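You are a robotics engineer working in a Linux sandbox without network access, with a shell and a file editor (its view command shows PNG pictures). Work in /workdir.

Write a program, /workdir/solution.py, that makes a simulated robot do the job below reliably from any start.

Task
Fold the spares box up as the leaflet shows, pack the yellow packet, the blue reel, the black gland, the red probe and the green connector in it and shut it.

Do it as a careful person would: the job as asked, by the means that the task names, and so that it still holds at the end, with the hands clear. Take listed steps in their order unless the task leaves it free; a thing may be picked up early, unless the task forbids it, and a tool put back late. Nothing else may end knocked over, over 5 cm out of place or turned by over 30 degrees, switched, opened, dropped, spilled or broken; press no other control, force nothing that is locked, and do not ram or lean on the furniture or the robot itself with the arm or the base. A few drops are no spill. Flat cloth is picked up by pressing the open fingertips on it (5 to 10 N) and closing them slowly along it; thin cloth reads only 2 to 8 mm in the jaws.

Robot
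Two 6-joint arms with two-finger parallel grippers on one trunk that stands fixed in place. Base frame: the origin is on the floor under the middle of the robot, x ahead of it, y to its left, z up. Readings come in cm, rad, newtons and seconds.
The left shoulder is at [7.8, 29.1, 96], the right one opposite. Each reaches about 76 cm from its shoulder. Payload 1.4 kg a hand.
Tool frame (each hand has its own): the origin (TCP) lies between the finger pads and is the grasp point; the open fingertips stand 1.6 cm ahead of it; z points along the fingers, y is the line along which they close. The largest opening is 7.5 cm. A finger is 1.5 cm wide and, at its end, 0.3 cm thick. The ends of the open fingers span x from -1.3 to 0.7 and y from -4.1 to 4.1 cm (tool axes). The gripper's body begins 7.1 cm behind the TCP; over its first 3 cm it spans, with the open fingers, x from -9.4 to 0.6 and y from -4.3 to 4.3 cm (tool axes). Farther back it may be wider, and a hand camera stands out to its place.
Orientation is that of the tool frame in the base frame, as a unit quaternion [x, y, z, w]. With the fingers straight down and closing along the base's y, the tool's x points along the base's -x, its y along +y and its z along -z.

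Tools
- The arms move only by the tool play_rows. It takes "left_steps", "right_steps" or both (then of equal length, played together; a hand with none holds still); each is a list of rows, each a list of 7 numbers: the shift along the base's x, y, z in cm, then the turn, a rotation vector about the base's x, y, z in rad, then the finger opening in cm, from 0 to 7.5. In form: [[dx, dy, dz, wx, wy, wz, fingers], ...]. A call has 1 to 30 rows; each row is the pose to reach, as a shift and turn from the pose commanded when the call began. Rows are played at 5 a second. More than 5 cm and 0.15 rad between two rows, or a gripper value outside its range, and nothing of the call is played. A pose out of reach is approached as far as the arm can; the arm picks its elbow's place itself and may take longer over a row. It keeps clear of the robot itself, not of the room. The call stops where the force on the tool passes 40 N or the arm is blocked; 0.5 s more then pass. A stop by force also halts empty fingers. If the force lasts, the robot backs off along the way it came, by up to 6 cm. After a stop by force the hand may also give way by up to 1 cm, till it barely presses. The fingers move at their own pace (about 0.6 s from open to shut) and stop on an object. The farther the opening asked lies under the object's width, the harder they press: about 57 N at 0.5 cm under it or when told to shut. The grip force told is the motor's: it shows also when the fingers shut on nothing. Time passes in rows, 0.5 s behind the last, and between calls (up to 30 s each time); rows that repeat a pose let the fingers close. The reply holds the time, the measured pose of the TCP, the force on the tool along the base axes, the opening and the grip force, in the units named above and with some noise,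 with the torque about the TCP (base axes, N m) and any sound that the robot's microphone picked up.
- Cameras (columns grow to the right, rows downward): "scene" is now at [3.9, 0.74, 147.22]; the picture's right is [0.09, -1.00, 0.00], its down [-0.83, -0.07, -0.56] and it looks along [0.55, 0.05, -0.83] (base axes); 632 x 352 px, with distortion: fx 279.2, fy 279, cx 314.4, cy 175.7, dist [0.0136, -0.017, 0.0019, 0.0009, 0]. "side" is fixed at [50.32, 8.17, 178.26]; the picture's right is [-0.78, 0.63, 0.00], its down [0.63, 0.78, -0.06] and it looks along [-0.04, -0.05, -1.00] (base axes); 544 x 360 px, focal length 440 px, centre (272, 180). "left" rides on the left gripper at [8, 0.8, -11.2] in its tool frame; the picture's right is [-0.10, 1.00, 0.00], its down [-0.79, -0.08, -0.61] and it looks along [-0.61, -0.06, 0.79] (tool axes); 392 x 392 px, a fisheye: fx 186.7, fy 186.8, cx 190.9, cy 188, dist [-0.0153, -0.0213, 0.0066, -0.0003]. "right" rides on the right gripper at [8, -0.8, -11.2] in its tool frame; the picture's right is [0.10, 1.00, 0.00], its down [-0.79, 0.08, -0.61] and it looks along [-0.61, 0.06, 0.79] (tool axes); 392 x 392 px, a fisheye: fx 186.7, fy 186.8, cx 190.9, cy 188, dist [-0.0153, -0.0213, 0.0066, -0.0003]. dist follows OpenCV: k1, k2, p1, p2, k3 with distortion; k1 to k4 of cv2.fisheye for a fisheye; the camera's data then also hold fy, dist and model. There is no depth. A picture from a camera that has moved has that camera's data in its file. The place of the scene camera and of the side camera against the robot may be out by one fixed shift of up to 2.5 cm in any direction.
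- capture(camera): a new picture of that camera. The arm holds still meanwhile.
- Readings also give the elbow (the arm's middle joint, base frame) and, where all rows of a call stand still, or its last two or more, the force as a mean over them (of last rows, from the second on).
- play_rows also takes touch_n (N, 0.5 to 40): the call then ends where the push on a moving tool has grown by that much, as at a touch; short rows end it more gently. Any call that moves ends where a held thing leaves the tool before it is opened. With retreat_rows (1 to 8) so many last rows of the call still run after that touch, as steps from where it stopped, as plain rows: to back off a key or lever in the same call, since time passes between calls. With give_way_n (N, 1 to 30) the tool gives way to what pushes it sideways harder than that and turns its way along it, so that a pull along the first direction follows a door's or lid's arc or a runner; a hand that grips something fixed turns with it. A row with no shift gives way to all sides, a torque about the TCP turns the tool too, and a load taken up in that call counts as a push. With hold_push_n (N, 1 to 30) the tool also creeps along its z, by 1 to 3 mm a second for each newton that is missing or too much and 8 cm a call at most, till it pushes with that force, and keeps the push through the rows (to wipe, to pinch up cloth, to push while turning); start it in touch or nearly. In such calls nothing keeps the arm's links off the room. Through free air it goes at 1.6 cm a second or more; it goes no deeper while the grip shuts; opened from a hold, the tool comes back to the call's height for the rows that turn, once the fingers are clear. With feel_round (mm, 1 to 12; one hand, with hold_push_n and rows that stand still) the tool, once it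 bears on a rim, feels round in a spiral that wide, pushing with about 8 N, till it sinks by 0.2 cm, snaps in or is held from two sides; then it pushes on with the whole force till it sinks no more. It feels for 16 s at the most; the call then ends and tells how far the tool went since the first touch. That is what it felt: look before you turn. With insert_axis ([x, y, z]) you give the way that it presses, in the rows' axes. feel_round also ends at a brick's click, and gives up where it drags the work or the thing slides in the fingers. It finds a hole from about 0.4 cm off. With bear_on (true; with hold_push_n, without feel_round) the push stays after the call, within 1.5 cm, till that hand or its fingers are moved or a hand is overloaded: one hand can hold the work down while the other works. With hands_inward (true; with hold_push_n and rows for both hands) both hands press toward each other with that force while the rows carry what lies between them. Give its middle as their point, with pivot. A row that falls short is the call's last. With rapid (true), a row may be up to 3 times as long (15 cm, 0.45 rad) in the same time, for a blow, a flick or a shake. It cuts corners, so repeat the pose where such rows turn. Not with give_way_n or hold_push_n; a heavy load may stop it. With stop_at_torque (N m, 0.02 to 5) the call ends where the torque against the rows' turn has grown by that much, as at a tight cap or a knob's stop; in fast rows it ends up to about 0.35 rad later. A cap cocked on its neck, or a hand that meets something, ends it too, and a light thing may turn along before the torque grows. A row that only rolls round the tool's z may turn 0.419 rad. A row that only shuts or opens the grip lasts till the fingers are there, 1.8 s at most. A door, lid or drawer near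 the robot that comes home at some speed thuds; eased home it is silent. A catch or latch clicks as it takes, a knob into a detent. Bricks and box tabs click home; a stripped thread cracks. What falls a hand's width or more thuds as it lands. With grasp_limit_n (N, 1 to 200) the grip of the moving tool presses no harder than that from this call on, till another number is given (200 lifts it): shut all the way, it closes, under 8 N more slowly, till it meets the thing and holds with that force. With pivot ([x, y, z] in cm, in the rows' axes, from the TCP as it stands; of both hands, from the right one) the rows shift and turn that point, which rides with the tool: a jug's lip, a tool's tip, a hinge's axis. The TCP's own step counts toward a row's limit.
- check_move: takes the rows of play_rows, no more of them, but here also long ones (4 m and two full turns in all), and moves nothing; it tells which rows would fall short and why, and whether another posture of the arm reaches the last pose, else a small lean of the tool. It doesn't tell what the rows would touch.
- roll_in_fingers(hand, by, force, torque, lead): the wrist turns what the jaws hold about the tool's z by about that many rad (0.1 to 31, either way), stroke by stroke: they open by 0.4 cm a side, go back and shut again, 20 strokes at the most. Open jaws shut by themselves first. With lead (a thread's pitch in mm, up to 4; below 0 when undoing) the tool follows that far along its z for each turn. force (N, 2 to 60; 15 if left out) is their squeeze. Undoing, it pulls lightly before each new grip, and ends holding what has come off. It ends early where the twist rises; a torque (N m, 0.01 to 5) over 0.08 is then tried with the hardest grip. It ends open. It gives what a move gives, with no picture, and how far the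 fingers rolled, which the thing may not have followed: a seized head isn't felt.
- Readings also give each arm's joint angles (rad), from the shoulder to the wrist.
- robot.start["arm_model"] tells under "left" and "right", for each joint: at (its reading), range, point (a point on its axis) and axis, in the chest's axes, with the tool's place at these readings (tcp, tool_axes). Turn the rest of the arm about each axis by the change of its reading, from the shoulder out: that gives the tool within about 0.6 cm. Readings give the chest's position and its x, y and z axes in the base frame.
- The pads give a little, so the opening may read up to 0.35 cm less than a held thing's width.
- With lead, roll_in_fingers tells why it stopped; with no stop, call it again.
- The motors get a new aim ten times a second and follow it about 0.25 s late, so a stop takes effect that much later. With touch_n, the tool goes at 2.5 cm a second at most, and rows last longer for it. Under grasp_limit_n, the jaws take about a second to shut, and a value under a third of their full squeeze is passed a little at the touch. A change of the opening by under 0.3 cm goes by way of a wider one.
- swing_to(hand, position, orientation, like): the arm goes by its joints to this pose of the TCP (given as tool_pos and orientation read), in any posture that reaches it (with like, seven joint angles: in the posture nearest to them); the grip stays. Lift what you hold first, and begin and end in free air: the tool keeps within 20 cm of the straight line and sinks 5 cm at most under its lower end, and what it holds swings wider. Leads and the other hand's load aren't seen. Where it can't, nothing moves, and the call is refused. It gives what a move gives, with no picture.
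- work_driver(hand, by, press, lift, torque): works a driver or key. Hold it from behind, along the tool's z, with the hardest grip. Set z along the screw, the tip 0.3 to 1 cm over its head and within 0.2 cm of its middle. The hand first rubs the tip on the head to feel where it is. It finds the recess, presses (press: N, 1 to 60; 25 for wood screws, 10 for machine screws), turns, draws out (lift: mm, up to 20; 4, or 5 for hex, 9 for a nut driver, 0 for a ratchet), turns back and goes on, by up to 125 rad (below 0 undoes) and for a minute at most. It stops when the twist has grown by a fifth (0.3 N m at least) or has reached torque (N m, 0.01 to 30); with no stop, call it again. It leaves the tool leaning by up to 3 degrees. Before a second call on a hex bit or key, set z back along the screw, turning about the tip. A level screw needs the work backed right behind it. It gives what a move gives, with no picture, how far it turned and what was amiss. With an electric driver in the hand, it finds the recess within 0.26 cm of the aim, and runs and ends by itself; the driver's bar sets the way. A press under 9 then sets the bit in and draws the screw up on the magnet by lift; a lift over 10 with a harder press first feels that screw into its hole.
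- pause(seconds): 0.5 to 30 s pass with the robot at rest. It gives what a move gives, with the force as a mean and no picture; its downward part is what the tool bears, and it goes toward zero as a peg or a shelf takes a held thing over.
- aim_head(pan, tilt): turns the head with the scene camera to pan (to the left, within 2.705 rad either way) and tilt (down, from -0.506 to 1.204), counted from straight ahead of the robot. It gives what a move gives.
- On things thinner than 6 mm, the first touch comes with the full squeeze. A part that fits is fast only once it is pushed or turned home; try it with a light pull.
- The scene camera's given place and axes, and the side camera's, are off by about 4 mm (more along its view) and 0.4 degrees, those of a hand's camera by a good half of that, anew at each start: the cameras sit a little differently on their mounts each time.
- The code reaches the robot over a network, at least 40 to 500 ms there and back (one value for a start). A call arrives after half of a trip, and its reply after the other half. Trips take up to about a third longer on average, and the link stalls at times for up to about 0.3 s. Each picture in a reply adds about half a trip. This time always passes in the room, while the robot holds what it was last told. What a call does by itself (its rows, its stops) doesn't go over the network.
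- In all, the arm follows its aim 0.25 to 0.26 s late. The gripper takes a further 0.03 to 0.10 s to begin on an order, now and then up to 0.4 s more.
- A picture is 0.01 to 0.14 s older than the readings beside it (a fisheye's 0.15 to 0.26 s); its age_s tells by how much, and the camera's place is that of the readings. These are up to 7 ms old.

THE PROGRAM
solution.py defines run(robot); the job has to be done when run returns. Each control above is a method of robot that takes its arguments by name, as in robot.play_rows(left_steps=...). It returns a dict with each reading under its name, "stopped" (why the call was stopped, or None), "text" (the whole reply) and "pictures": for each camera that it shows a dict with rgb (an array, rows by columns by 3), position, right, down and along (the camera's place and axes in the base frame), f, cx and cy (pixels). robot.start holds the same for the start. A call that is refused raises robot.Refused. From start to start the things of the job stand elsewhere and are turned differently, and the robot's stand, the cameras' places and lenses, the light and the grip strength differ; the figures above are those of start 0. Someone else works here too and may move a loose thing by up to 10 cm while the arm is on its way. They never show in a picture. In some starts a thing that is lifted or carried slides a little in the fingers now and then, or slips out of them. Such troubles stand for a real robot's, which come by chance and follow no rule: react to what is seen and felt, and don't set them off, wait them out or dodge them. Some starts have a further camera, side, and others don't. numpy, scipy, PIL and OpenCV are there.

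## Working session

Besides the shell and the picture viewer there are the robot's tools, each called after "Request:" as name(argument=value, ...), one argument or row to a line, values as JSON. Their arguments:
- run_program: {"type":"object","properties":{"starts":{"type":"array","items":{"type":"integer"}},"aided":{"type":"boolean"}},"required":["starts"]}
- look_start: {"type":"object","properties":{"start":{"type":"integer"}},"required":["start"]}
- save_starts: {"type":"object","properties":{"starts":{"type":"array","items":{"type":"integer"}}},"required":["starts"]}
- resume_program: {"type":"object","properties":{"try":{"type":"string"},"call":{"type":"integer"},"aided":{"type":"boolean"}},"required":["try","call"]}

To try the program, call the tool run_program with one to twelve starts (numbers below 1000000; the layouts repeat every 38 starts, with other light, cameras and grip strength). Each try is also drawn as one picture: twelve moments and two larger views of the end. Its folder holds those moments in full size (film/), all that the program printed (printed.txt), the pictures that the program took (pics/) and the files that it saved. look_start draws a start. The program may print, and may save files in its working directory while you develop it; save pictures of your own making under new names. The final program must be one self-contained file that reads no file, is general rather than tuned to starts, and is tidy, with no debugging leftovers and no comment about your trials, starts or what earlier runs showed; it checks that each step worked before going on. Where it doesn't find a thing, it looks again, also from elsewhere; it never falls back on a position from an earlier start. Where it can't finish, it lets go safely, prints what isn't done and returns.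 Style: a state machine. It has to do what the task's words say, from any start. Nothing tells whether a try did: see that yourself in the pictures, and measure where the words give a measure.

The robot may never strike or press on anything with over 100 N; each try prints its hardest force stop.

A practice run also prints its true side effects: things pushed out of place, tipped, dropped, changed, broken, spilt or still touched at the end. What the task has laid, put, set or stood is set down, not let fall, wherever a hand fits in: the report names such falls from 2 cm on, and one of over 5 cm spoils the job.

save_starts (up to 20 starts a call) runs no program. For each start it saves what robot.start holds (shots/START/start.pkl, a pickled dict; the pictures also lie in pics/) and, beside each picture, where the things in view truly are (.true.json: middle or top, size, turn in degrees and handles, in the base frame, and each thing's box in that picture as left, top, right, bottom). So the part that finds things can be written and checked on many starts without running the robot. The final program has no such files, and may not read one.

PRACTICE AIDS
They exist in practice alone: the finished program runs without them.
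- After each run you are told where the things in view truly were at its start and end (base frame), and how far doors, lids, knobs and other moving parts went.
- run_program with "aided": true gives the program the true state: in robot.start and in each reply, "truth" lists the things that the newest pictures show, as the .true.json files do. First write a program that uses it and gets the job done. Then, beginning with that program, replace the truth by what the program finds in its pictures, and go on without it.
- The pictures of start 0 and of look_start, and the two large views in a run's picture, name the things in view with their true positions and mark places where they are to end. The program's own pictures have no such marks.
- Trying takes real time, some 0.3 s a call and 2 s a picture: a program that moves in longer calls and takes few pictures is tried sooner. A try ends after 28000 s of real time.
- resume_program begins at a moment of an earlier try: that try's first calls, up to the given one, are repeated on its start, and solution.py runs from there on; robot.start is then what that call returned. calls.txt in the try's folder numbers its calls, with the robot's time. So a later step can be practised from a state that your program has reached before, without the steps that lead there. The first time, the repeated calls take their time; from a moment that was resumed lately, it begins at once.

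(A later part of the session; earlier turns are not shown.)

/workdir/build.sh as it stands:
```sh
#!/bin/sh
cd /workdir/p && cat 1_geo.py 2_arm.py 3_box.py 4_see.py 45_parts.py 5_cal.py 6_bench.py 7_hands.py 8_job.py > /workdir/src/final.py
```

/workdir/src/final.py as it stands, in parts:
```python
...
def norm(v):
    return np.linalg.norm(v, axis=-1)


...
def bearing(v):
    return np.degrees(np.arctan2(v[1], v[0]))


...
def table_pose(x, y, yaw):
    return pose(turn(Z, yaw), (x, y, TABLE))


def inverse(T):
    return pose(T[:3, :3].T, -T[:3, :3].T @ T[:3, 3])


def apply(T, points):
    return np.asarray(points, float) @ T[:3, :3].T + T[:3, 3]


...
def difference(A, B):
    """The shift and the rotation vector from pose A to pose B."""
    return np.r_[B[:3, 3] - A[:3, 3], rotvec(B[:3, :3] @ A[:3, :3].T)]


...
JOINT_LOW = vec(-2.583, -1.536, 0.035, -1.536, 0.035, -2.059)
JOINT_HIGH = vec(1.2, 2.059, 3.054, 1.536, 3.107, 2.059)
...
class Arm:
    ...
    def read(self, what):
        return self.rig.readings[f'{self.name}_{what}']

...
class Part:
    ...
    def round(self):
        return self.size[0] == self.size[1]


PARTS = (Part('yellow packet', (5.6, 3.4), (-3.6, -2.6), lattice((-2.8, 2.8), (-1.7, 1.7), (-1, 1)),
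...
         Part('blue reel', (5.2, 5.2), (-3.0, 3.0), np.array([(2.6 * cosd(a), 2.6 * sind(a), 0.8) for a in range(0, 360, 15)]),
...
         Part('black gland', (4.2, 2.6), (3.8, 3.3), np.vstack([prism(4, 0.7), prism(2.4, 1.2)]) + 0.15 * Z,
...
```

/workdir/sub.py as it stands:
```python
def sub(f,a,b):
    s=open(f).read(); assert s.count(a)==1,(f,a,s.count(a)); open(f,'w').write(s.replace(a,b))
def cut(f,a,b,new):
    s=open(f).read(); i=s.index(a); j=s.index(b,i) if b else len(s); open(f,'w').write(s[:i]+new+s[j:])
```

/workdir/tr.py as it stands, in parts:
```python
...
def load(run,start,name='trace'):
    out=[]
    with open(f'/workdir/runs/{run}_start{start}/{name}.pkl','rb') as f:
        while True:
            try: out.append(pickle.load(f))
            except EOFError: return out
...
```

View /workdir/v/sn.png

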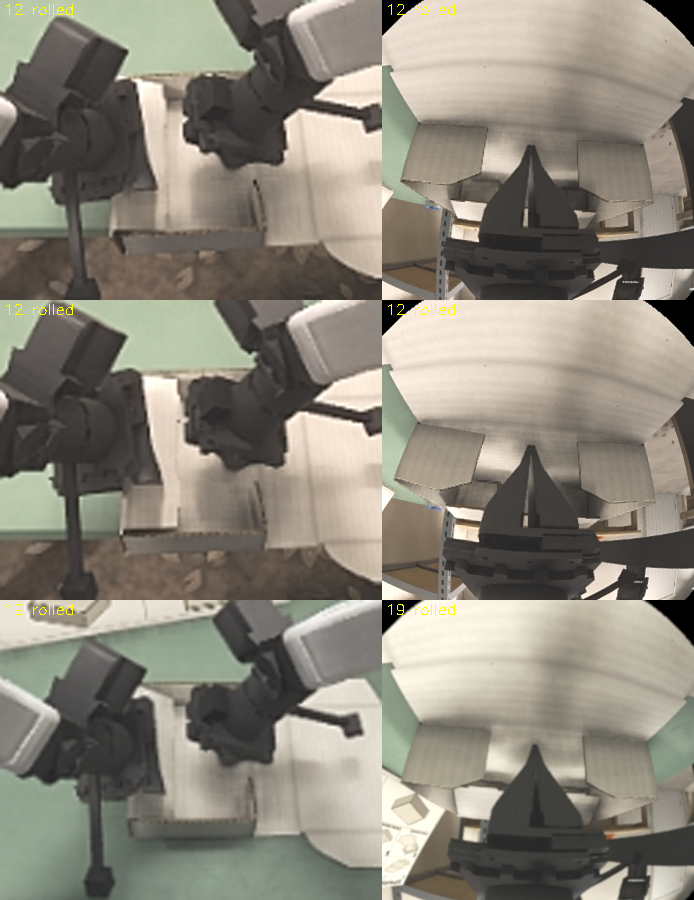

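```bash
cd /workdir && cat > q15.py <<'E'
import sys,glob,re
from tr import *
for run in sys.argv[1:]:
  for d in sorted(glob.glob(f'runs/{run}_start*')):
    s=int(d.split('start')[1]); 
    try: L=load(run,s,'log')
    except Exception: continue
    for i,e in enumerate(L):
        if e['kind']=='snap' and e['tag'].startswith('rolled'):
            b=[x for x in L[:i] if x['kind']=='look'][-1]; A=b['true'][1]; B=e['true'][1]; M=b['got'][1]
            print(run,s,'before',*('%.0f'%A.get(k,-1) for k in ('left side','right side','left front ear','right front ear','front wall','wall top','inner wall')),'| meas %.0f %.0f'%(M['left side'],M['right side']),'| rolled',e['tag'][7:],*('%.0f'%B.get(k,-1) for k in ('front wall','wall top','inner wall','left side','right side','left front ear','right front ear')))
            break
E
python3 q15.py 059 060 061 062 063
```

```text
060 0 before 85 75 92 90 0 14 -1 | meas 86 76 | rolled [ 3.7 -5.3  4.2] 91 76 24 88 92 92 120
060 14 before 86 83 95 93 0 12 3 | meas 86 82 | rolled [ 3.2 -5.2  3.4] 82 72 52 91 90 95 89
060 15 before 74 84 90 93 0 12 1 | meas 76 84 | rolled [-3.7 -5.4  4. ] 91 62 42 92 86 121 93
060 2 before 86 84 95 94 0 11 3 | meas 88 84 | rolled [ 3.7 -5.5  3.2] 81 67 57 92 92 95 93
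060 20 before 84 75 96 93 0 13 -1 | meas 84 76 | rolled [ 3.8 -5.3  4.2] 91 59 44 87 91 96 120
060 21 before 83 77 91 93 0 13 -1 | meas 84 78 | rolled [ 3.7 -5.3  3.9] 91 66 41 88 92 91 113
060 34 before 84 76 91 90 0 10 3 | meas 84 76 | rolled [ 3.8 -5.4  3.7] 89 67 50 86 92 91 104
060 8 before 83 85 90 90 0 12 -1 | meas 84 84 | rolled [ 3.7 -5.7  3.4] 82 62 60 92 91 90 96
061 0 before 87 84 95 90 0 8 5 | meas 90 82 | rolled [ 3.7 -5.7  3.6] 80 57 65 92 89 95 91
061 13 before 84 90 92 95 0 10 5 | meas 86 90 | rolled [ 3.1 -5.2  3.7] 78 59 64 90 91 92 93
061 14 before 87 85 93 94 0 17 -0 | meas 88 82 | rolled [ 3.8 -5.8  3.5] 82 72 48 91 92 93 96
061 15 before 86 88 95 95 0 15 1 | meas 84 88 | rolled [-3.7 -5.8  3.5] 80 50 71 92 92 100 95
061 2 before 84 88 96 97 0 12 3 | meas 86 88 | rolled [ 3.8 -5.8  3.6] 81 54 64 92 90 96 97
061 21 before 87 84 92 92 0 10 3 | meas 88 84 | rolled [ 3.5 -5.2  3.4] 80 68 56 92 92 92 92
061 28 before 88 87 94 93 0 13 -0 | meas 90 88 | rolled [ 3.7 -6.1  3.8] 76 52 69 92 92 94 98
061 34 before 89 88 91 93 0 11 1 | meas 90 88 | rolled [ 3.3 -5.2  3.5] 77 46 78 90 91 91 91
061 4 before 86 89 93 93 0 14 -1 | meas 88 88 | rolled [ 3.6 -5.4  3.5] 79 54 71 92 91 93 92
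061 8 before 84 86 91 92 0 9 4 | meas 84 86 | rolled [ 3.3 -5.2  3.5] 80 69 54 90 90 91 90
063 12 before 85 84 96 94 0 9 0 | meas 86 82 | rolled [ 4.  -5.5  3.8] 81 56 62 92 89 96 96
063 13 before 87 89 92 95 -0 12 0 | meas 88 90 | rolled [ 4.  -5.7  3.1] 83 68 61 91 92 92 92
063 15 before 84 86 91 93 0 11 4 | meas 84 86 | rolled [-4.  -5.7  2.7] 89 97 28 90 90 91 93
063 18 before 86 86 91 90 0 10 3 | meas 88 86 | rolled [ 4.2 -5.6  2.7] 88 97 28 90 90 91 90
063 19 before 86 88 91 94 0 12 5 | meas 88 88 | rolled [ 4.8 -5.5  2.6] 88 97 29 90 90 91 90
063 22 before 86 85 95 93 0 10 5 | meas 88 84 | rolled [ 4.3 -5.6  2.8] 89 97 26 90 90 95 92
063 3 before 87 85 94 93 0 11 4 | meas 88 82 | rolled [ 4.  -5.4  3.1] 87 92 28 92 91 94 92
063 34 before 84 86 93 93 0 12 3 | meas 84 88 | rolled [ 4.5 -5.5  2.6] 89 98 26 90 90 93 91
063 36 before 88 88 91 94 0 10 5 | meas 88 86 | rolled [-4.6 -5.5  2.5] 88 97 32 90 90 90 94
063 5 before 86 87 93 94 0 11 -1 | meas 86 90 | rolled [ 3.5 -5.1  3.5] 80 68 55 92 92 93 93
063 7 before 87 90 95 94 0 5 8 | meas 88 90 | rolled [ 4.8 -5.8  2.3] 88 97 35 90 90 95 90
063 9 before 87 89 95 94 0 4 13 | meas 88 88 | rolled [ 4.2 -5.6  2.5] 88 96 40 90 90 95 90
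```

```bash
cd /workdir && grep -v '^$' runs/063_start9/printed.txt | cut -c1-200 | tail -22; python3 tr.py 063 9 632 650 | cut -c1-190
```

```text
  locate 0.43 moved 10.8 box(6.6 -7.2 136)  ERR bla 3.2 -9.9 -42
  look 1514s  @40.8,0.7,180 
pick left black gland (0, 18)
  locate 0.49 moved 10.8 box(3.8 3.3 180) 
  locate 0.44 moved 10.8 box(6.6 -7.2 140)  ERR bla 3.2 -9.9 -38
   STOP 646 row 3 (left hand): the force on the tool passed its limit at 41 N (th [0.6, -0.8, 1.2] [0.3, 0.5, 0.3]
recover
  look 1555s  @41.4,1.0,180 share 0.49
pick left black gland (0, 8)
  locate 0.46 moved 3.9 box(8.7 -3.2 84)  ERR bla 4.7 1.9 85
  locate 0.52 moved 1.3 box(9.3 -2.0 88)  ERR bla 5.3 3.1 89
   -> False
  look 1588s  POSE 0.0 -17.9 -6.3 TILT 25 @44.3,4.2,184 share 0.12
   <right (0,) 0.3>
  look 1592s FW=92/89 WT=26/87 IW=37/92 BW=40/36 LID=-1/-2? FL=68/65? LS=106/89? LFE=86/90 LBE=-62/94 LW=60/103? RS=88/89 RFE=72/90 RBE=-2/94 RW=64/103? POSE 0.4 -25.1 -6.6 TILT 25 @44.6,0.8,183 share
Stopped because the box no longer stands as it should. Not done: packing the parts, shutting the box.
Not packed: black gland, red probe, green connector.
   ! 681 row 2 (row 2: joint 4 at its end ; short by 2.5 cm and 0.0 rad)']
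   ! 682 ['heard: thud']
   ! 683 row 4 (row 4: joint 4 at its end ; short by 0.7 cm and 0.0 rad)']
FINAL PACK the box no longer stands as it should FW=89 WT=86 IW=94 BW=36 LID=-2? FL=65? LS=89? LFE=90 LBE=94 LW=103? RS=89 RFE=90 RBE=90 RW=102 @44.4,23.3,186 t0
END sim 1620 real 1033 cpu 97 
635 l travel goal [ 7.84 -8.42 11.4 ] is [ 7.78 -8.27 11.83] rot [0. 0. 0.] cmd 0.5/1 gap 7.5 7.49 0.1 F [-0.  0.  0.] 
636 l pick goal [ 7.84 -8.42 11.4 ] is [ 7.78 -8.28 11.81] rot [0. 0. 0.] cmd 0.5/1 gap 7.5 7.49 0.0 F [-1.  0.  1.] 
638 l travel goal [ 5.61  3.24 11.4 ] is [ 5.5   3.5  11.65] rot [ 0.  0. -0.] cmd 0.4/1 gap 7.5 7.49 0.1 F [ 1. -3.  0.] 
639 l pick goal [ 5.61  3.24 11.4 ] is [ 5.4   3.41 11.64] rot [ 0.  0. -0.] cmd 0.4/1 gap 7.5 7.49 0.0 F [ 1. -0.  0.] 
641 l settle goal [ 6.51 -7.13  3.69] is [ 5.68 -4.83  5.88] rot [ 4.  2. -1.] cmd 3.3/5 gap 4.8 4.81 0.0 F [ 5.  1. 12.] 
642 l settle goal [ 6.51 -7.13  3.69] is [ 5.77 -4.86  5.69] rot [ 4.  2. -1.] cmd 5.7/9 gap 4.8 4.79 0.1 F [ 5.  2. 20.] 
643 l settle goal [ 6.51 -7.13  3.69] is [ 5.78 -5.08  5.59] rot [ 4.  2. -1.] cmd 6.7/11 gap 4.8 4.78 0.0 F [ 6.  4. 21.] 
644 l settle goal [ 6.51 -7.13  3.69] is [ 5.59 -6.93  5.33] rot [1. 1. 0.] cmd 5.7/8 gap 4.8 4.76 0.1 F [ 5.  0. 21.] 
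645 l settle goal [ 6.51 -7.13  3.69] is [ 5.51 -6.95  5.27] rot [1. 2. 1.] cmd 5.2/8 gap 4.8 4.71 0.1 F [ 4. -0. 21.] 
646 l pick goal [ 6.51 -7.13  0.69] is [ 5.42 -7.    5.54] rot [1. 2. 1.] cmd 0.0/0 gap 4.8 4.71 0.1 F [-1.  1.  1.] nd): the force on the tool passed i
648 r follow goal [ 6.58 32.26 27.26] is [ 6.54 32.18 27.21] rot [-0.  0. -0.] cmd 0.1/0 gap None 1.48 0.1 F [ 1. -0. -1.] 
650 l follow goal [ 6.54 -7.87 12.63] is [ 6.86 -8.3  11.33] rot [-1. -1. -0.] cmd 1.4/1 gap None 6.21 0.0 F [ 0. -1. -1.] 
```

```bash
cd /workdir && cat p/45_parts.py q12.py pt3.py; grep -h -A2 'pick .* black gland' runs/063_start*/printed.txt | grep locate | cut -c1-100
```

```text
# ------------------------------------------------------------------ the parts

def prism(length, radius):
    """The corners of a six-sided bar that lies along X on one of its faces."""
    return np.array([(x, radius * cosd(a), radius * sind(a)) for x in (-length / 2, length / 2) for a in range(0, 360, 60)])


@dataclass(frozen=True, eq=False)
class Part:
    """A thing to pack. Its body is the coloured piece of it, given from its middle; its slot is its place in
    the box, with X counted toward the robot; its tints, one for each kind of light, are above 1 for
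    a colour like its own."""
    name: str
    size: tuple
    slot: tuple
    body: np.ndarray
    tints: callable

    @property
    def round(self):
        return self.size[0] == self.size[1]


PARTS = (Part('yellow packet', (5.6, 3.4), (-3.6, -2.6), lattice((-2.8, 2.8), (-1.7, 1.7), (-1, 1)),
              lambda r, g, b, light: [(g - b) / 0.28, (g - b) / 0.14]),
         Part('blue reel', (5.2, 5.2), (-3.0, 3.0), np.array([(2.6 * cosd(a), 2.6 * sind(a), 0.8) for a in range(0, 360, 15)]),
              lambda r, g, b, light: [(b - r) / 0.4]),
         Part('black gland', (4.2, 2.6), (3.8, 3.3), np.vstack([prism(4, 0.7), prism(2.4, 1.2)]) + 0.15 * Z,
              lambda r, g, b, light: [np.minimum((r + b - 2 * g) / pink, 0.76 / light) for pink in (0.07, 0.17)]),
         Part('red probe', (6.6, 2.3), (3.7, -3.1), prism(3.5, 1.15), lambda r, g, b, light: [(r - g) / 0.52]),
         Part('green connector', (4.7, 1.5), (3.8, 0.05), lattice((-2.35, 2.35), (-0.75, 0.75), (-1, 1.1)),
              lambda r, g, b, light: [(g - np.maximum(r, b)) / 0.045]))

FINE_CELL = 0.2
FINE_PLAN = np.stack(np.broadcast_arrays(np.arange(8, 95, FINE_CELL)[:, None], np.arange(-75, 62, FINE_CELL), TABLE + 1), -1)


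def match_part(view, part, tinted, cell):
    """The pose near this cell of FINE_PLAN in which the part's body covers its colour best, and the overlap."""
    half, reach = 30, 9
    window = cv2.getRectSubPix(tinted, (2 * (half + reach) + 1,) * 2, (float(cell[1]), float(cell[0])))
    middle, eye, results = FINE_PLAN[cell], view.pose[:3, 3], []
    for yaw in range(0, 1 if part.round else 180, 4):
        rays = part.body @ turn(Z, yaw).T + middle - eye
        shadow = (eye + rays * (middle[2] - eye[2]) / rays[:, 2:] - middle)[:, 1::-1] / FINE_CELL + half
        inside = cv2.fillConvexPoly(np.zeros((4 * (2 * half + 1),) * 2, np.uint8), cv2.convexHull(np.int32(4 * shadow + 2)), 1)
        inside = cv2.resize(np.float32(inside), None, fx=0.25, fy=0.25, interpolation=cv2.INTER_AREA)
        within, around = (cv2.matchTemplate(window, shape, cv2.TM_CCORR)
                          for shape in (inside, cv2.dilate(inside, np.ones((19, 19))) - inside))
        overlap = within / (inside.sum() + around)
        shift = np.array(np.unravel_index(overlap.argmax(), overlap.shape)) - reach
        results.append((overlap.max(), table_pose(*(middle[:2] + shift * FINE_CELL), yaw)))
    return max(results, key=lambda result: result[0])


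def sightings(view, part, allowed):
    """What looks like the part, lying on table or card, on the allowed cells of FINE_PLAN: how much so, and its pose."""
    light = view.from_above.mean(2) + 0.03
    red, green, blue = np.moveaxis(view.from_above, 2, 0) / light
    pink = red + blue - 2 * green
    plain = np.float32((np.abs(red - blue) < 0.15) & (np.abs(pink - 0.15) < 0.23) &
                       ((light > 0.7) | (pink * light < 0.055) & (light > 0.4)))
    ring = np.array([(cosd(a), sind(a)) for a in range(0, 360, 10)]) / FINE_CELL
    width = int(part.size[1] / FINE_CELL) | 1
    for tint in part.tints(red, green, blue, light):
        tinted = cv2.morphologyEx(np.float32(np.clip(4 * tint - 3.5, 0, 1)), cv2.MORPH_CLOSE, np.ones((width // 2 | 1,) * 2))
        tinted = cv2.morphologyEx(tinted, cv2.MORPH_TOPHAT, np.ones((37, 37)))
        spots = (cv2.GaussianBlur(tinted, (0, 0), width / 2.5) - 1.5 * cv2.blur(tinted, (width + 40,) * 2)) * allowed
        peaks = np.argwhere((spots == cv2.dilate(spots, np.ones((21, 21)))) & (spots > 0.12))
        for cell in sorted(map(tuple, peaks), key=lambda cell: -spots[cell])[:6]:
            overlap, place = match_part(view, part, tinted, cell)
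            around = ring * (0.6 * vec(*part.size) + 1.3) @ place[:2, :2].T + (place[:2, 3] - FINE_PLAN[0, 0, :2]) / FINE_CELL
            yield overlap * min(1, 0.15 + sample(plain, around[:, ::-1] + 0.5).mean()), place
from tr import *
run,s=sys.argv[1:3]; idx=list(map(int,sys.argv[3:]))
L=[r for r in load(run,s,'log') if r['kind']=='spot']
if not idx:
    for i,r in enumerate(L): print(i,r['n'],r['views'][0]['arm'],r['part'],end=' | ')
else:
    ims=[]
    for i in idx:
        im=cv2.imdecode(L[i]['views'][0]['png'],1)[:,:,::-1]; im=np.pad(im,((0,392-im.shape[0]),(0,0),(0,0))).copy(); cv2.putText(im,f'{s}:{i}',(3,14),0,.5,(0,255,255),1); ims.append(im)
    cv2.imwrite('v/sn.png',np.hstack(ims))
from tr import *
import re,glob,importlib.util,time
from collections import defaultdict
import final
sp=importlib.util.spec_from_file_location('old','/tmp/final_old.py'); old=importlib.util.module_from_spec(sp); sys.modules['old']=old; sp.loader.exec_module(old)
def hides(T,eye,point):
    fingers=[lattice((0,),(s*4,),(1,-.5,-2,-3.5,-5)) for s in (1,-1)]
    rays=apply(T,np.vstack([HAND,*fingers]))-eye; sight=unit(point-eye)
    return ((rays@sight>8)&(norm(np.cross(rays,sight))<1.5)).any()
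S=defaultdict(list)
for s in sys.argv[2:]:
    txt=open(f'runs/{sys.argv[1]}_start{s}/printed.txt').read(); fe,le=map(float,re.search(r'front (\S+) left (\S+)',txt).groups())
    L=[r for r in load(sys.argv[1],s,'log') if r['kind']=='spot']; seen=set()
    for i,r in enumerate(L):
        v=getview(r['views'][0]); key=tuple(v.pose[:3,3].round(0))+(r['n']>350,)
        if key in seen: continue
        seen.add(key)
        close=v.arm and v.pose[2,3]<97.5 and norm(v.pose[:2,3]-r['around'][:2])<22
        for k in (0,2):
            p=PARTS[k]
            if close and r['part']!=p.name or p.name not in r['T']: continue
            t=r['T'][p.name]; T=r['G']@table_pose(*t['centre'][:2],t['yaw']+90*(t['size'][0]<t['size'][1]))
            x,y,_=np.moveaxis(FINE_PLAN,2,0); al=(norm(FINE_PLAN-T[:3,3])<(13 if close else 70))&(x>fe-4)&(y<le+2); res=[]
            for m in (old,final):
                c=[(w,pl) for w,pl in m.sightings(v,m.PARTS[k],al) if not any(hides(A,v.pose[:3,3],pl[:3,3]+Z) for A in v.tools)]
                good=max([(w,pl) for w,pl in c if norm(pl[:2,3]-T[:2,3])<2],key=lambda z:z[0],default=(0,T)); bad=max([(w,pl) for w,pl in c if norm(pl[:2,3]-T[:2,3])>=2],key=lambda z:z[0],default=(0,T))
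                e=inverse(T)@good[1]; res+=[good[0],bad[0],norm(e[:2,3]),abs((bearing(e[:,0])+90)%180-90)]
            S[p.name,bool(close)].append(res)
            if abs(res[0]-res[4])>.12 or res[5]>.42 or res[6]>.7 or res[7]>15: print(s,i,v.arm,p.name[:3],'close'*bool(close),np.array(res),bad[1][:2,3] if res[5]>.42 else '',flush=True)
for k,a in S.items(): a=np.array(a); print(k,len(a),a.mean(0),'maxbad',a[:,[1,5]].max(0))
  locate 0.52 moved 0.5 box(3.5 3.7 0) 
  locate 0.57 moved 1.1 box(-2.7 3.4 -178) 
  locate 0.52 moved 0.6 box(3.5 3.8 -177) 
  locate 0.46 moved 0.4 box(4.2 3.6 -179) 
  locate 0.43 moved 0.3 box(3.5 3.3 -179) 
  locate 0.50 moved 1.1 box(2.8 3.5 -2) 
  locate 0.70 moved 0.1 box(3.7 3.4 -1) 
  locate 0.52 moved 13.2 box(-9.3 5.4 92)  ERR bla -13.1 2.0 -87
  locate 0.44 moved 13.3 box(3.7 2.7 180) 
  locate 0.51 moved 10.9 box(7.1 -7.7 -148)  ERR bla 3.6 -10.7 33
  locate 0.39 moved 10.3 box(8.8 -5.7 -112)  ERR bla 5.1 -9.1 68
  locate 0.65 moved 10.5 box(3.8 3.5 180) 
  locate 0.43 moved 10.8 box(6.6 -7.2 136)  ERR bla 3.2 -9.9 -42
  locate 0.49 moved 10.8 box(3.8 3.3 180) 
  locate 0.44 moved 10.8 box(6.6 -7.2 140)  ERR bla 3.2 -9.9 -38
  locate 0.46 moved 3.9 box(8.7 -3.2 84)  ERR bla 4.7 1.9 85
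  locate 0.52 moved 1.3 box(9.3 -2.0 88)  ERR bla 5.3 3.1 89
```

```bash
cd /workdir && python3 q12.py 063 9 | tr '|' '\n' | grep black; grep -l 'ERR bla' runs/063_start*/printed.txt
```

```text
 9 615 left black gland 
 10 630 left black gland 
 11 637 left black gland 
 12 640 left black gland 
 13 661 left black gland 
 14 664 left black gland 
runs/063_start36/printed.txt
runs/063_start5/printed.txt
runs/063_start7/printed.txt
runs/063_start9/printed.txt
```

```bash
cd /workdir && python3 q12.py 063 9 10 11 12 13
```

```text
(no output)
```

View /workdir/v/sn.png

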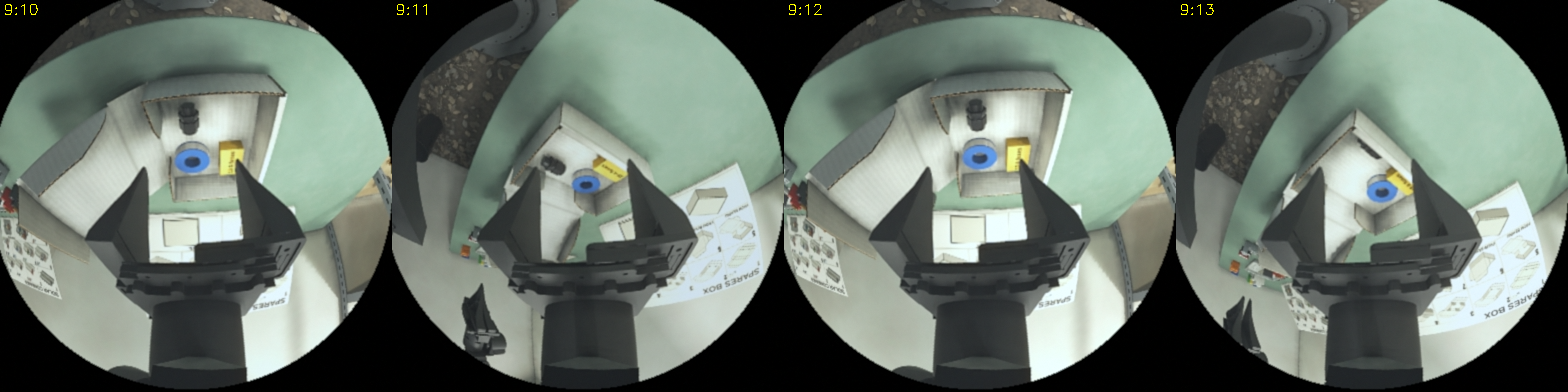

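```bash
cd /workdir && cp src/final.py /tmp/final_old.py && python3 - <<'E'
from sub import *
sub('p/45_parts.py',"""[np.minimum((r + b - 2 * g) / pink, 0.76 / light) for pink in (0.07, 0.17)]),""",
"""[np.minimum((r + b - 2 * g) / pink, dark / light)
                                      for pink, dark in ((0.07, 0.76), (0.17, 0.76), (0.07, 0.5))]),""")
E
./build.sh; sed -i 's/for k in (0,2):/for k in (2,):/' pt3.py; python3 pt3.py 063 9 36 5 7 19 22 34 13 15 3 18 2>&1 | tail -40
```

```text
9 10 left bla close [0.42 0.46 0.45 1.95 0.63 0.46 0.64 2.05] [34.2  7.8]
9 11 left bla close [0.53 0.46 0.44 1.95 0.65 0.46 0.44 2.05] [32.   3.2]
9 13 left bla close [0.32 0.47 1.23 0.95 0.32 0.47 1.23 0.95] [32.8  4.2]
9 14 left bla close [0.32 0.52 1.05 8.95 0.32 0.52 1.05 8.95] [32.2  3. ]
36 0 None bla  [0.84 0.6  0.08 5.11 0.84 0.6  0.08 5.11] [ 42.8 -52.2]
5 0 None bla  [0.83 0.48 0.18 6.   0.83 0.48 0.18 6.  ] [ 67.2 -16. ]
5 10 left bla close [0.4  0.56 0.97 1.   0.49 0.56 1.17 3.  ] [49.2 -5.4]
5 11 left bla close [ 0.48  0.33  0.13 15.    0.86  0.33  0.46  3.  ] 
5 12 left bla close [0.5  0.54 0.38 1.   0.58 0.54 0.57 1.  ] [32.8  7.6]
5 13 None bla  [0.   0.65 0.   0.   0.52 0.65 0.19 2.  ] [ 38.6 -60.4]
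5 14 left bla  [ 0.43  0.41  0.71 26.    0.43  0.41  0.71 26.  ] 
5 15 right bla  [0.65 0.64 0.38 6.   0.65 0.64 0.38 6.  ] [ 39.4 -60. ]
5 16 left bla  [ 0.58  0.48  0.19 10.    0.65  0.48  0.38  2.  ] [ 55.6 -48.6]
5 17 right bla  [ 0.43  0.53  0.5  46.    0.43  0.53  0.5  46.  ] [50.8 -0.4]
5 18 left bla  [0.7  0.55 0.38 2.   0.7  0.55 0.38 2.  ] [ 53.6 -38.8]
7 0 None bla  [0.85 0.43 0.35 9.93 0.85 0.43 0.35 9.93] [89.4 22.8]
7 1 left bla  [0.82 0.49 0.18 6.07 0.82 0.49 0.18 6.07] [71.8 -8.4]
7 3 left bla  [0.   0.49 0.   0.   0.   0.49 0.   0.  ] [68.6 -9.8]
7 4 right bla  [0.84 0.5  0.53 2.07 0.84 0.5  0.53 2.07] [50.8 32.8]
7 5 left bla  [0.   0.45 0.   0.   0.   0.45 0.   0.  ] [ 29.2 -43. ]
7 21 left bla close [0.32 0.42 0.86 7.93 0.78 0.42 0.08 3.93] [31.4  5.6]
7 22 left bla close [0.68 0.43 0.16 0.07 0.68 0.43 0.16 0.07] [49.6 -8.6]
7 23 None bla  [0.85 0.54 0.16 0.07 0.85 0.54 0.16 0.07] [ 34.8 -68.2]
19 0 None bla  [ 0.86  0.57  0.41 10.15  0.86  0.57  0.41 10.15] [17.6 49.8]
22 0 None bla  [0.83 0.58 0.24 0.22 0.83 0.58 0.24 0.22] [ 25.8 -39. ]
34 0 None bla  [ 0.48  0.44  0.15 13.98  0.48  0.44  0.15 13.98] [13.4 44.6]
34 1 left bla  [0.  0.6 0.  0.  0.  0.6 0.  0. ] [ 54.8 -20.2]
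34 4 right bla  [ 0.    0.52  0.    0.    0.15  0.52  1.54 10.02] [ 54.4 -21.4]
34 7 left bla  [0.74 0.43 0.32 1.98 0.74 0.43 0.32 1.98] [33.6 48.8]
34 16 left bla close [0.7  0.56 0.31 1.02 0.7  0.56 0.31 1.02] [31.2  2.2]
13 1 left bla  [0.73 0.44 0.14 2.78 0.85 0.44 0.14 5.22] [89.  38.4]
13 2 right bla  [0.   0.53 0.   0.   0.   0.53 0.   0.  ] [ 31.4 -32.8]
13 3 left bla  [0.   0.52 0.   0.   0.   0.52 0.   0.  ] [ 30.8 -31.8]
13 4 right bla  [0.87 0.39 0.73 1.22 0.87 0.39 0.73 1.22] 
13 5 left bla  [0.   0.47 0.   0.   0.   0.47 0.   0.  ] [ 30.4 -32.4]
15 14 right bla close [0.57 0.51 0.48 2.41 0.65 0.51 0.17 1.59] [50.6  2.8]
3 10 left bla close [0.5  0.46 0.63 3.   0.56 0.46 0.46 1.  ] [ 34.  -15.8]
18 9 left bla close [0.76 0.58 0.2  4.   0.86 0.58 0.2  0.  ] [64.2 19.2]
('black gland', False) 38 [0.5  0.46 0.22 4.59 0.52 0.46 0.27 4.76] maxbad [0.65 0.65]
('black gland', True) 32 [0.66 0.34 0.38 2.71 0.72 0.35 0.37 2.22] maxbad [0.64 0.64]
```

```bash
cd /workdir && grep -v '^$' runs/063_start36/printed.txt | cut -c1-170 | awk 'NR<3; /let go/{f=1} f' | head -70
```

```text
cal True [3, 12, 12] rms 0.33 [array([1.8]), array([0.9])]
table front 31.0 left 31.5 leaflet 76.0 G [ 0.4 -0.4] t=212
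     let go [-7.3 -7.1  8.5] FW=90 WT=80 IW=99 LS=90 RS=90 LFE=90 RFE=90 @39.2,-6.6,359 t0 gap 6.44 f0 [1.6, -1.4, 10.5] [1.0, 0.0, -1.2]
  look 1116s FW=88/90 WT=90/80 IW=97/99 @39.5,-6.8,358 
pinch_up left right wing 0 0
   <left (1, 0, 0) 2.0>
  look 1146s WT=90/80 RW=4/3? @39.6,-6.8,358 
pinch_up left right wing 3.6 1
   <left (-1, 0, 0) 3.6>
   STOP 536 row 10 (left hand): the arm was blocked (hand on something outside);  [0.0, 0.5, 1.8] [2.0, -0.4, 1.0]
recover
   STOP 537 row 1 (left hand): the held thing left the tool; the commanded pose i [-0.3, 0.3, -0.5] [0.4, -0.3, 0.8]
  look 1193s WT=90/80 RW=22/22 @39.6,-6.8,359 
pinch_up left left wing 0 0
   <left (-1, -20, 0) 0.6>
  look 1220s WT=90/80 LW=16/14 @39.5,-6.8,358 
pinch_up left left wing 15.7 1
   <left (1, 20, -1.5) 1.3>
  look 1257s WT=90/80 LW=34/32 @39.6,-6.9,358 
pinch_up left flap 0 0
   <left (1, 0, 2) 2.5>
  look 1288s WT=90/80 FL=19/18 @39.7,-6.7,358 
pinch_up left flap 18.6 1
   <left (1, 0, 2) 2.2>
  look 1316s WT=90/80 FL=33/34 @39.7,-7.2,358 
push_over left right wing 165 16 9.5
   <left (-10, 28, -90) 1.6>
  look 1363s WT=90/80 RW=70/72 @39.7,-7.2,358 
push_over left right wing 165 16 9.5
   <left (0, 18, -120) 1.0>
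  look 1411s WT=90/81 RW=76/77 @39.7,-7.2,358 
push_over left right wing 165 16 9.5
   <left (0, 18, -120) 1.4>
  look 1455s WT=90/81 RW=76/77 @39.7,-7.2,358 
push_over left right wing 165 16 9.5
   <left (0, 18, -120) 1.4>
  look 1500s WT=90/81 RW=78/79 @39.7,-7.2,358 
push_over left right wing 165 16 9.5
   <left (0, 18, -120) 1.5>
  look 1548s WT=90/81 RW=78/78 @39.7,-7.2,358 
Stopped because folding the right wing failed. Not done: folding in the wings and the flap, raising the lid, packing the parts, shutting the box.
Not packed: yellow packet, blue reel, black gland, red probe, green connector.
FINAL WINGS folding the right wing failed FW=90 WT=81 IW=98 FL=34 LS=90? LFE=90 LBE=94 LW=32 RS=90? RFE=90 RBE=92? RW=78 @39.4,-7.0,359 t0
END sim 1561 real 1030 cpu 111 
```

```bash
cd /workdir && cat > q16.py <<'E'
from tr import *
run=sys.argv[1]
for s in sys.argv[2:]:
    R=load(run,s); txt=open(f'runs/{run}_start{s}/printed.txt').read()
    print('==',s)
    for r in R:
        if 'push_over' in r['who'] and 'wings' in r['who']+['wings']*0 or ('push_over' in r['who'] and r['n']>350):
            B=inverse(r['box'])
            for n,a in r['arms'].items():
                if a['goal'] is None or a['goal'][0] is None: continue
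                G,gap,push,at=a['goal']; d=difference(a['read'],a['cmd'])
                if norm(push)>5 and abs(apply(B@G,at)[0])>3: print(r['n'],n[0],'goal',apply(B@G,at),'is',apply(B@a['pose'],at),'push',(B[:3,:3]@push).round(1),'rot',np.degrees(B[:3,:3]@difference(G,a['pose'])[3:]).round(0),'cmd %.1f/%.0f'%(norm(d[:3]),np.degrees(norm(d[3:]))),'F',(B[:3,:3]@a['force']).round(0),'z',(B[:3,:3]@G[:3,2]).round(1),'x',(B[:3,:3]@G[:3,0]).round(1))
E
python3 q16.py 063 36 15 18 | cut -c1-230; grep -h -A2 'push_over.*wing' runs/063_start*/printed.txt | grep -oE '<.*>|[LR]W=[0-9/]+' | paste - - | sort | uniq -c | sort -k2 | head -40
```

```text
== 36
358 r goal [ 6.  -3.   2.3] is [ 6.86 -2.94  2.43] push [ -5.4  -0.  -10.2] rot [ 0. -1. -0.] cmd 9.0/17 F [ 7.  0. 10.] z [ 0.   0.3 -1. ] x [0.  1.  0.3]
375 r goal [ 6.  -3.   2.3] is [ 6.77 -3.2   2.54] push [ -5.4  -0.  -10.2] rot [-0. -1. -1.] cmd 9.3/18 F [ 6. -0. 12.] z [ 0.   0.3 -1. ] x [0.  1.  0.3]
392 l goal [-6.04  3.    2.39] is [-6.2   3.07  2.57] push [  7.2   0.  -13.5] rot [ 1. -0.  0.] cmd 5.4/10 F [-8.  0. 13.] z [-0.2 -0.5 -0.9] x [-0.1  0.9 -0.5]
619 l goal [ 5.94 21.    1.39] is [ 3.13 21.59  0.13] push [-2.5 -0.  -9.2] rot [1. 6. 0.] cmd 3.9/6 F [ 2.  1. 11.] z [ 0.2 -0.5 -0.9] x [ 0.1  0.9 -0.5]
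637 l goal [ 5.91 21.    1.27] is [ 2.41 21.83 -0.04] push [-2.5 -0.  -9.2] rot [ 2.  8. -0.] cmd 1.3/1 F [ 3. -1.  8.] z [-0.  -0.3 -1. ] x [-0.5  0.8 -0.3]
652 l goal [ 5.91 21.    1.27] is [ 2.51 21.99 -0.09] push [-2.5 -0.  -9.2] rot [2. 8. 0.] cmd 1.6/1 F [2. 0. 7.] z [-0.  -0.3 -1. ] x [-0.5  0.8 -0.3]
668 l goal [ 5.91 21.    1.27] is [ 2.46 21.9  -0.07] push [-2.5 -0.  -9.2] rot [2. 8. 0.] cmd 1.7/1 F [ 2. -1.  9.] z [-0.  -0.3 -1. ] x [-0.5  0.8 -0.3]
686 l goal [ 5.91 21.    1.27] is [ 2.49 22.01 -0.06] push [-2.5 -0.  -9.2] rot [2. 8. 0.] cmd 1.6/1 F [ 2. -0.  7.] z [-0.  -0.3 -1. ] x [-0.5  0.8 -0.3]
== 15
486 l goal [ 5.89 21.    1.2 ] is [ 4.95 21.08  0.52] push [-2.5  0.  -9.2] rot [ 1.  2. -0.] cmd 4.5/8 F [ 3. -1.  9.] z [ 0.2 -0.3 -0.9] x [-0.5 -0.8  0.2]
505 l goal [-5.91 21.    1.28] is [-5.66 21.38  0.69] push [ 2.5 -0.  -9.2] rot [ 1. -1.  0.] cmd 1.8/4 F [-2. -2.  3.] z [ 0.  -0.3 -1. ] x [-0.  -1.   0.3]
== 18
558 r goal [-5.91 21.    1.28] is [-6.31 21.21  0.68] push [ 2.5  0.  -9.2] rot [ 1. -0.  0.] cmd 5.1/9 F [-5. -1. 10.] z [-0.  -0.3 -1. ] x [-0.  -1.   0.3]
575 r goal [ 5.91 21.    1.28] is [ 5.73 21.09  0.86] push [-2.5 -0.  -9.2] rot [ 1.  1. -0.] cmd 1.9/4 F [ 2. -1.  5.] z [-0.  -0.3 -1. ] x [ 0.  -1.   0.3]
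      1 <left (-10, 18, 120) 1.1>	RW=104/103
      1 <left (-10, 28, -90) 1.6>	RW=70/72
      1 <left (0, 18, -120) 1.0>	RW=76/77
      1 <left (0, 18, -120) 1.4>	RW=76/77
      1 <left (0, 18, -120) 1.4>	RW=78/79
      1 <left (0, 18, -120) 1.5>	RW=78/78
      1 <left (0, 18, -90) 1.9>	LW=104/103
      1 <right (0, 18, -90) 0.9>	LW=101/103
      1 <right (0, 18, -90) 1.6>	LW=101/103
      1 <right (0, 18, -90) 1.9>	LW=103/103
      1 <right (0, 18, -90) 1.9>	LW=98/103
      1 <right (0, 18, -90) 2.0>	LW=100/103
      1 <right (0, 18, -90) 2.0>	LW=104/103
      1 <right (0, 18, -90) 2.1>	LW=100/103
      1 <right (0, 18, -90) 2.1>	LW=101/103
      1 <right (0, 18, -90) 2.1>	LW=98/103
      1 <right (0, 18, 90) 1.1>	RW=106/103
      1 <right (0, 18, 90) 1.2>	RW=101/103
      1 <right (0, 18, 90) 1.3>	RW=22/23
      1 <right (0, 18, 90) 1.6>	RW=108/103
      1 <right (0, 18, 90) 1.8>	RW=102/103
      1 <right (0, 18, 90) 1.8>	RW=104/103
      1 <right (0, 18, 90) 2.0>	RW=102/103
      1 <right (0, 18, 90) 2.0>	RW=106/103
      1 <right (0, 18, 90) 2.0>	RW=108/103
      1 <right (0, 28, -90) 1.1>	RW=104/103
```

```bash
cd /workdir && python3 tr.py 063 36 604 640 | grep ' l ' | cut -c1-170; python3 - <<'E'
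from tr import *
for r in load('063',36):
    if r['n'] in(617,618,619,635,636,637): print(r['n'],r['arms']['left']['q'])
print(JOINT_LOW,JOINT_HIGH)
E
```

```text
604 l pinch_up goal [-2.   24.11 -0.15] is [-1.85 24.1  -0.15] rot [-0. -0.  0.] cmd 3.9/5 gap 0 5.2 7.9 F [-0.  1. 20.] 
605 l pinch_up goal [-2.   24.11 -0.15] is [-1.93 24.45 -0.23] rot [0. 0. 0.] cmd 5.1/9 gap 0.0 3.63 9.2 F [ 0.  2. 11.] 
606 l pinch_up goal [-2.   24.49  7.28] is [-2.12 24.54  6.99] rot [ 0.  0. -0.] cmd 0.3/0 gap 4.6 4.67 0.1 F [ 3. -1. -1.] 
607 l travel goal [-6.83 29.79 20.  ] is [-6.86 29.79 20.  ] rot [0. 0. 0.] cmd 0.0/0 gap None 4.67 0.2 F [-0.  0. -0.] 
615 l travel goal [15.06 21.    8.47] is [15.04 21.09  8.76] rot [-0. -0.  0.] cmd 0.3/0 gap 0 2.28 0.1 F [-5.  1. -1.] 
616 l settle goal [15.06 21.    1.17] is [15.13 21.11  1.69] rot [ 0. -0.  0.] cmd 0.5/0 gap 0 0.0 17.0 F [ 0.  0. -0.] 
617 l settle goal [15.06 21.    1.17] is [15.05 21.09  1.04] rot [0. 0. 0.] cmd 0.3/0 gap 0 0.0 17.2 F [-3.  0.  0.] 
618 l settle goal [15.06 21.    1.17] is [15.05 20.98  1.09] rot [ 0.  0. -0.] cmd 0.3/0 gap 0 0.0 17.5 F [-0. -0.  1.] 
619 l push_over goal [ 5.94 21.    1.39] is [ 3.13 21.59  0.13] rot [1. 6. 0.] cmd 3.9/6 gap 0 0.0 17.1 F [ 2.  1. 11.] 
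621 l push_over goal [10.75 24.    8.43] is [10.53 23.98  7.92] rot [0. 0. 0.] cmd 0.5/1 gap 0 0.0 17.0 F [-1.  1. -1.] 
623 l travel goal [-6.86 29.79 20.  ] is [-6.6  29.98 19.98] rot [ 0. -0. -0.] cmd 0.3/0 gap None 0.0 16.6 F [ 0. -1.  0.] 
631 l travel goal [12.63 21.   10.85] is [12.63 21.23 11.17] rot [-0. -0.  0.] cmd 0.4/0 gap 0 0.0 17.0 F [-7.  1. -1.] 
632 l settle goal [12.63 21.    3.55] is [12.92 21.05  4.  ] rot [-0. -0.  0.] cmd 0.5/1 gap 0 0.0 16.2 F [ 1. -0.  0.] 
633 l settle goal [12.63 21.    3.55] is [12.46 21.1   3.44] rot [0. 1. 0.] cmd 0.3/0 gap 0 0.0 17.3 F [-1.  1. -0.] 
634 l settle goal [12.63 21.    3.55] is [12.55 21.01  3.22] rot [0. 0. 0.] cmd 0.1/0 gap 0 0.0 17.1 F [ 0. -0.  0.] 
635 l settle goal [12.63 21.    3.55] is [12.55 20.99  3.41] rot [0. 0. 0.] cmd 0.2/0 gap 0 0.0 17.2 F [-1.  1.  1.] 
636 l settle goal [12.63 21.    3.55] is [12.58 20.98  3.51] rot [ 0.  0. -0.] cmd 0.2/0 gap 0 0.0 17.2 F [-1.  0.  1.] 
637 l push_over goal [ 5.91 21.    1.27] is [ 2.41 21.83 -0.04] rot [ 2.  8. -0.] cmd 1.3/1 gap 0 0.0 16.9 F [ 3. -1.  8.] 
639 l push_over goal [10.58 24.    8.43] is [10.48 24.03  8.03] rot [ 0.  0. -0.] cmd 0.4/1 gap 0 0.0 16.7 F [ 0.  0. -1.] 
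617 [0.258, 0.976, 0.0, 1.337, 0.571, 1.159, -1.351]
618 [0.26, 0.976, 0.0, 1.337, 0.571, 1.159, -1.349]
619 [0.312, 0.707, 0.0, 1.906, 0.365, 1.168, -1.285]
635 [0.295, 1.15, 0.0, 0.855, 1.077, 1.288, -0.791]
636 [0.295, 1.15, 0.0, 0.85, 1.082, 1.288, -0.791]
637 [0.337, 0.934, 0.0, 1.464, 0.819, 1.286, -0.749]
[-2.58 -1.54  0.04 -1.54  0.04 -2.06] [1.2  2.06 3.05 1.54 3.11 2.06]
```

```bash
cd /workdir && python3 - <<'E'
from tr import *
for s,ns in ((36,(636,637)),(18,(574,575)),(15,(485,486))):
  for r in load('063',s):
    if r['n'] in ns:
        B=inverse(r['box'])
        for n,a in r['arms'].items():
            if a['goal'] is None: continue
            G,gap,push,at=a['goal']
            off=a['pose']@inverse(a['read'])
            C=off@a['cmd']
            print(s,r['n'],n,'cmd true',apply(B@C,at),'rot',np.degrees(B[:3,:3]@difference(G,C)[3:]).round(1),'goal',apply(B@G,at),'push',B[:3,:3]@push,'at',at,r['k'])
E
```

```text
36 636 left cmd true [12.65 20.88  3.66] rot [-0.1 -0.1 -0.2] goal [12.63 21.    3.55] push [0. 0. 0.] at [0.15 0.   1.58] {'hold': 1}
36 637 left cmd true [ 2.11 21.98 -1.29] rot [ 2.7  7.5 -0.3] goal [ 5.91 21.    1.27] push [-2.46 -0.   -9.18] at [0.15 0.   1.58] {'step': 1, 'hold': 2}
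18 574 right cmd true [14.53 20.99  2.07] rot [-0.  -0.1  0. ] goal [14.47 21.    2.07] push [0. 0. 0.] at [0.15 0.   1.58] {'hold': 1}
18 575 right cmd true [ 5.03 22.66 -0.18] rot [ 5.4  1.7 -0.9] goal [ 5.91 21.    1.28] push [-2.46 -0.   -9.18] at [0.15 0.   1.58] {'step': 1, 'hold': 2}
15 485 left cmd true [15.15 20.94  1.09] rot [ 0.1 -0.  -0. ] goal [15.26 21.    1.34] push [0. 0. 0.] at [0.15 0.   1.58] {'hold': 1}
15 486 left cmd true [ 1.18 22.12 -2.1 ] rot [ 4.7  8.6 -1.2] goal [ 5.89 21.    1.2 ] push [-2.46  0.   -9.18] at [0.15 0.   1.58] {'step': 1, 'hold': 2}
```

```bash
cd /workdir && cat > q17.py <<'E'
from tr import *
run=sys.argv[1]
for s in sys.argv[2:]:
    L=[r for r in load(run,s,'log') if r['kind']=='look' and 'true' in r]
    e=L[-2]; B=inverse(e['true'][0]); out=[]
    for p in PARTS:
        t=e['T'][p.name]; T=B@e['G']@table_pose(*t['centre'][:2],t['yaw']+90*(t['size'][0]<t['size'][1]))
        out.append('%s %.1f %.1f z%.1f %3.0f'%(p.name[:3],*T[:2,3],t['centre'][2]-72,(bearing(T[:,0])+90)%180-90))
    A=L[-1]['true'][1]; M=L[-1]['got'][1]
    print(s,' | '.join(out),'|| BW %.0f LID %.0f FL %.0f RW %.0f meas %.0f %.0f'%(A['back wall'],A['lid'],A['flap'],A['right wing'],M['back wall'],M['lid']))
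E
python3 q17.py 063 19 22 34 13 15 7 5 3 18; grep -h -A2 'pick .* red probe' runs/063_start3/printed.txt | grep locate
```

```text
19 yel -3.5 -2.6 z1.3   0 | blu -3.1 3.2 z1.2   4 | bla 3.8 3.5 z1.4   0 | red 3.5 -3.0 z1.3   1 | gre 3.7 0.1 z1.3   0 || BW 88 LID 92 FL 88 RW 102 meas 86 94
22 yel -4.1 -2.7 z1.3  -1 | blu -3.2 3.4 z1.2  49 | bla 3.6 3.2 z1.4   1 | red 3.3 -3.3 z1.3   0 | gre 3.7 -0.2 z1.3   0 || BW 88 LID 92 FL 87 RW 102 meas 86 95
34 yel -3.3 -2.7 z1.3   0 | blu -3.1 3.3 z1.2   7 | bla 3.8 3.1 z1.4  -1 | red 3.7 -3.2 z1.3  -0 | gre 4.0 -0.2 z1.3  -1 || BW 87 LID 92 FL 87 RW 102 meas 86 97
13 yel -3.6 -2.6 z1.3  -1 | blu -2.8 3.2 z1.2 -60 | bla 3.6 3.5 z1.4  -1 | red 4.0 -3.1 z1.3  -2 | gre 4.1 0.0 z1.3  -1 || BW 87 LID 93 FL 87 RW 102 meas 86 94
15 yel 3.5 -2.6 z1.3  -0 | blu 3.0 3.0 z1.2   3 | bla -3.1 3.4 z1.4  -3 | red -3.5 -2.9 z1.3   2 | gre -3.8 0.2 z1.3   0 || BW 87 LID 92 FL 88 RW 103 meas 84 92
7 yel -3.9 -2.5 z1.3   0 | blu -3.1 3.3 z1.2  41 | bla 3.8 3.5 z1.4   1 | red 4.3 -3.2 z1.3   1 | gre 3.9 -0.0 z1.3   1 || BW 87 LID 93 FL 87 RW 103 meas 88 89
5 yel -3.6 -1.0 z1.3  -2 | blu -2.5 4.3 z1.2  88 | bla 3.8 3.9 z1.4 -10 | red 3.8 -3.2 z1.3   0 | gre 3.8 0.1 z1.3   1 || BW 88 LID 92 FL 88 RW 102 meas 88 92
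3 yel -4.0 -2.7 z1.3   0 | blu -2.8 3.6 z1.2  46 | bla 3.4 3.2 z1.4   3 | red 4.5 -3.2 z1.3   1 | gre 3.9 0.1 z1.3  -0 || BW 87 LID 88 FL 90 RW 99 meas 86 89
18 yel -4.1 -2.1 z1.3  -1 | blu -2.9 3.4 z1.2  11 | bla 3.8 3.3 z1.4  -0 | red 3.0 -3.3 z1.3   1 | gre 4.0 -0.3 z1.3  -1 || BW 87 LID 88 FL 83 RW 102 meas 80 94
  locate 0.73 moved 0.2 box(3.5 -3.0 6)  ERR red -0.8 0.2 5
```

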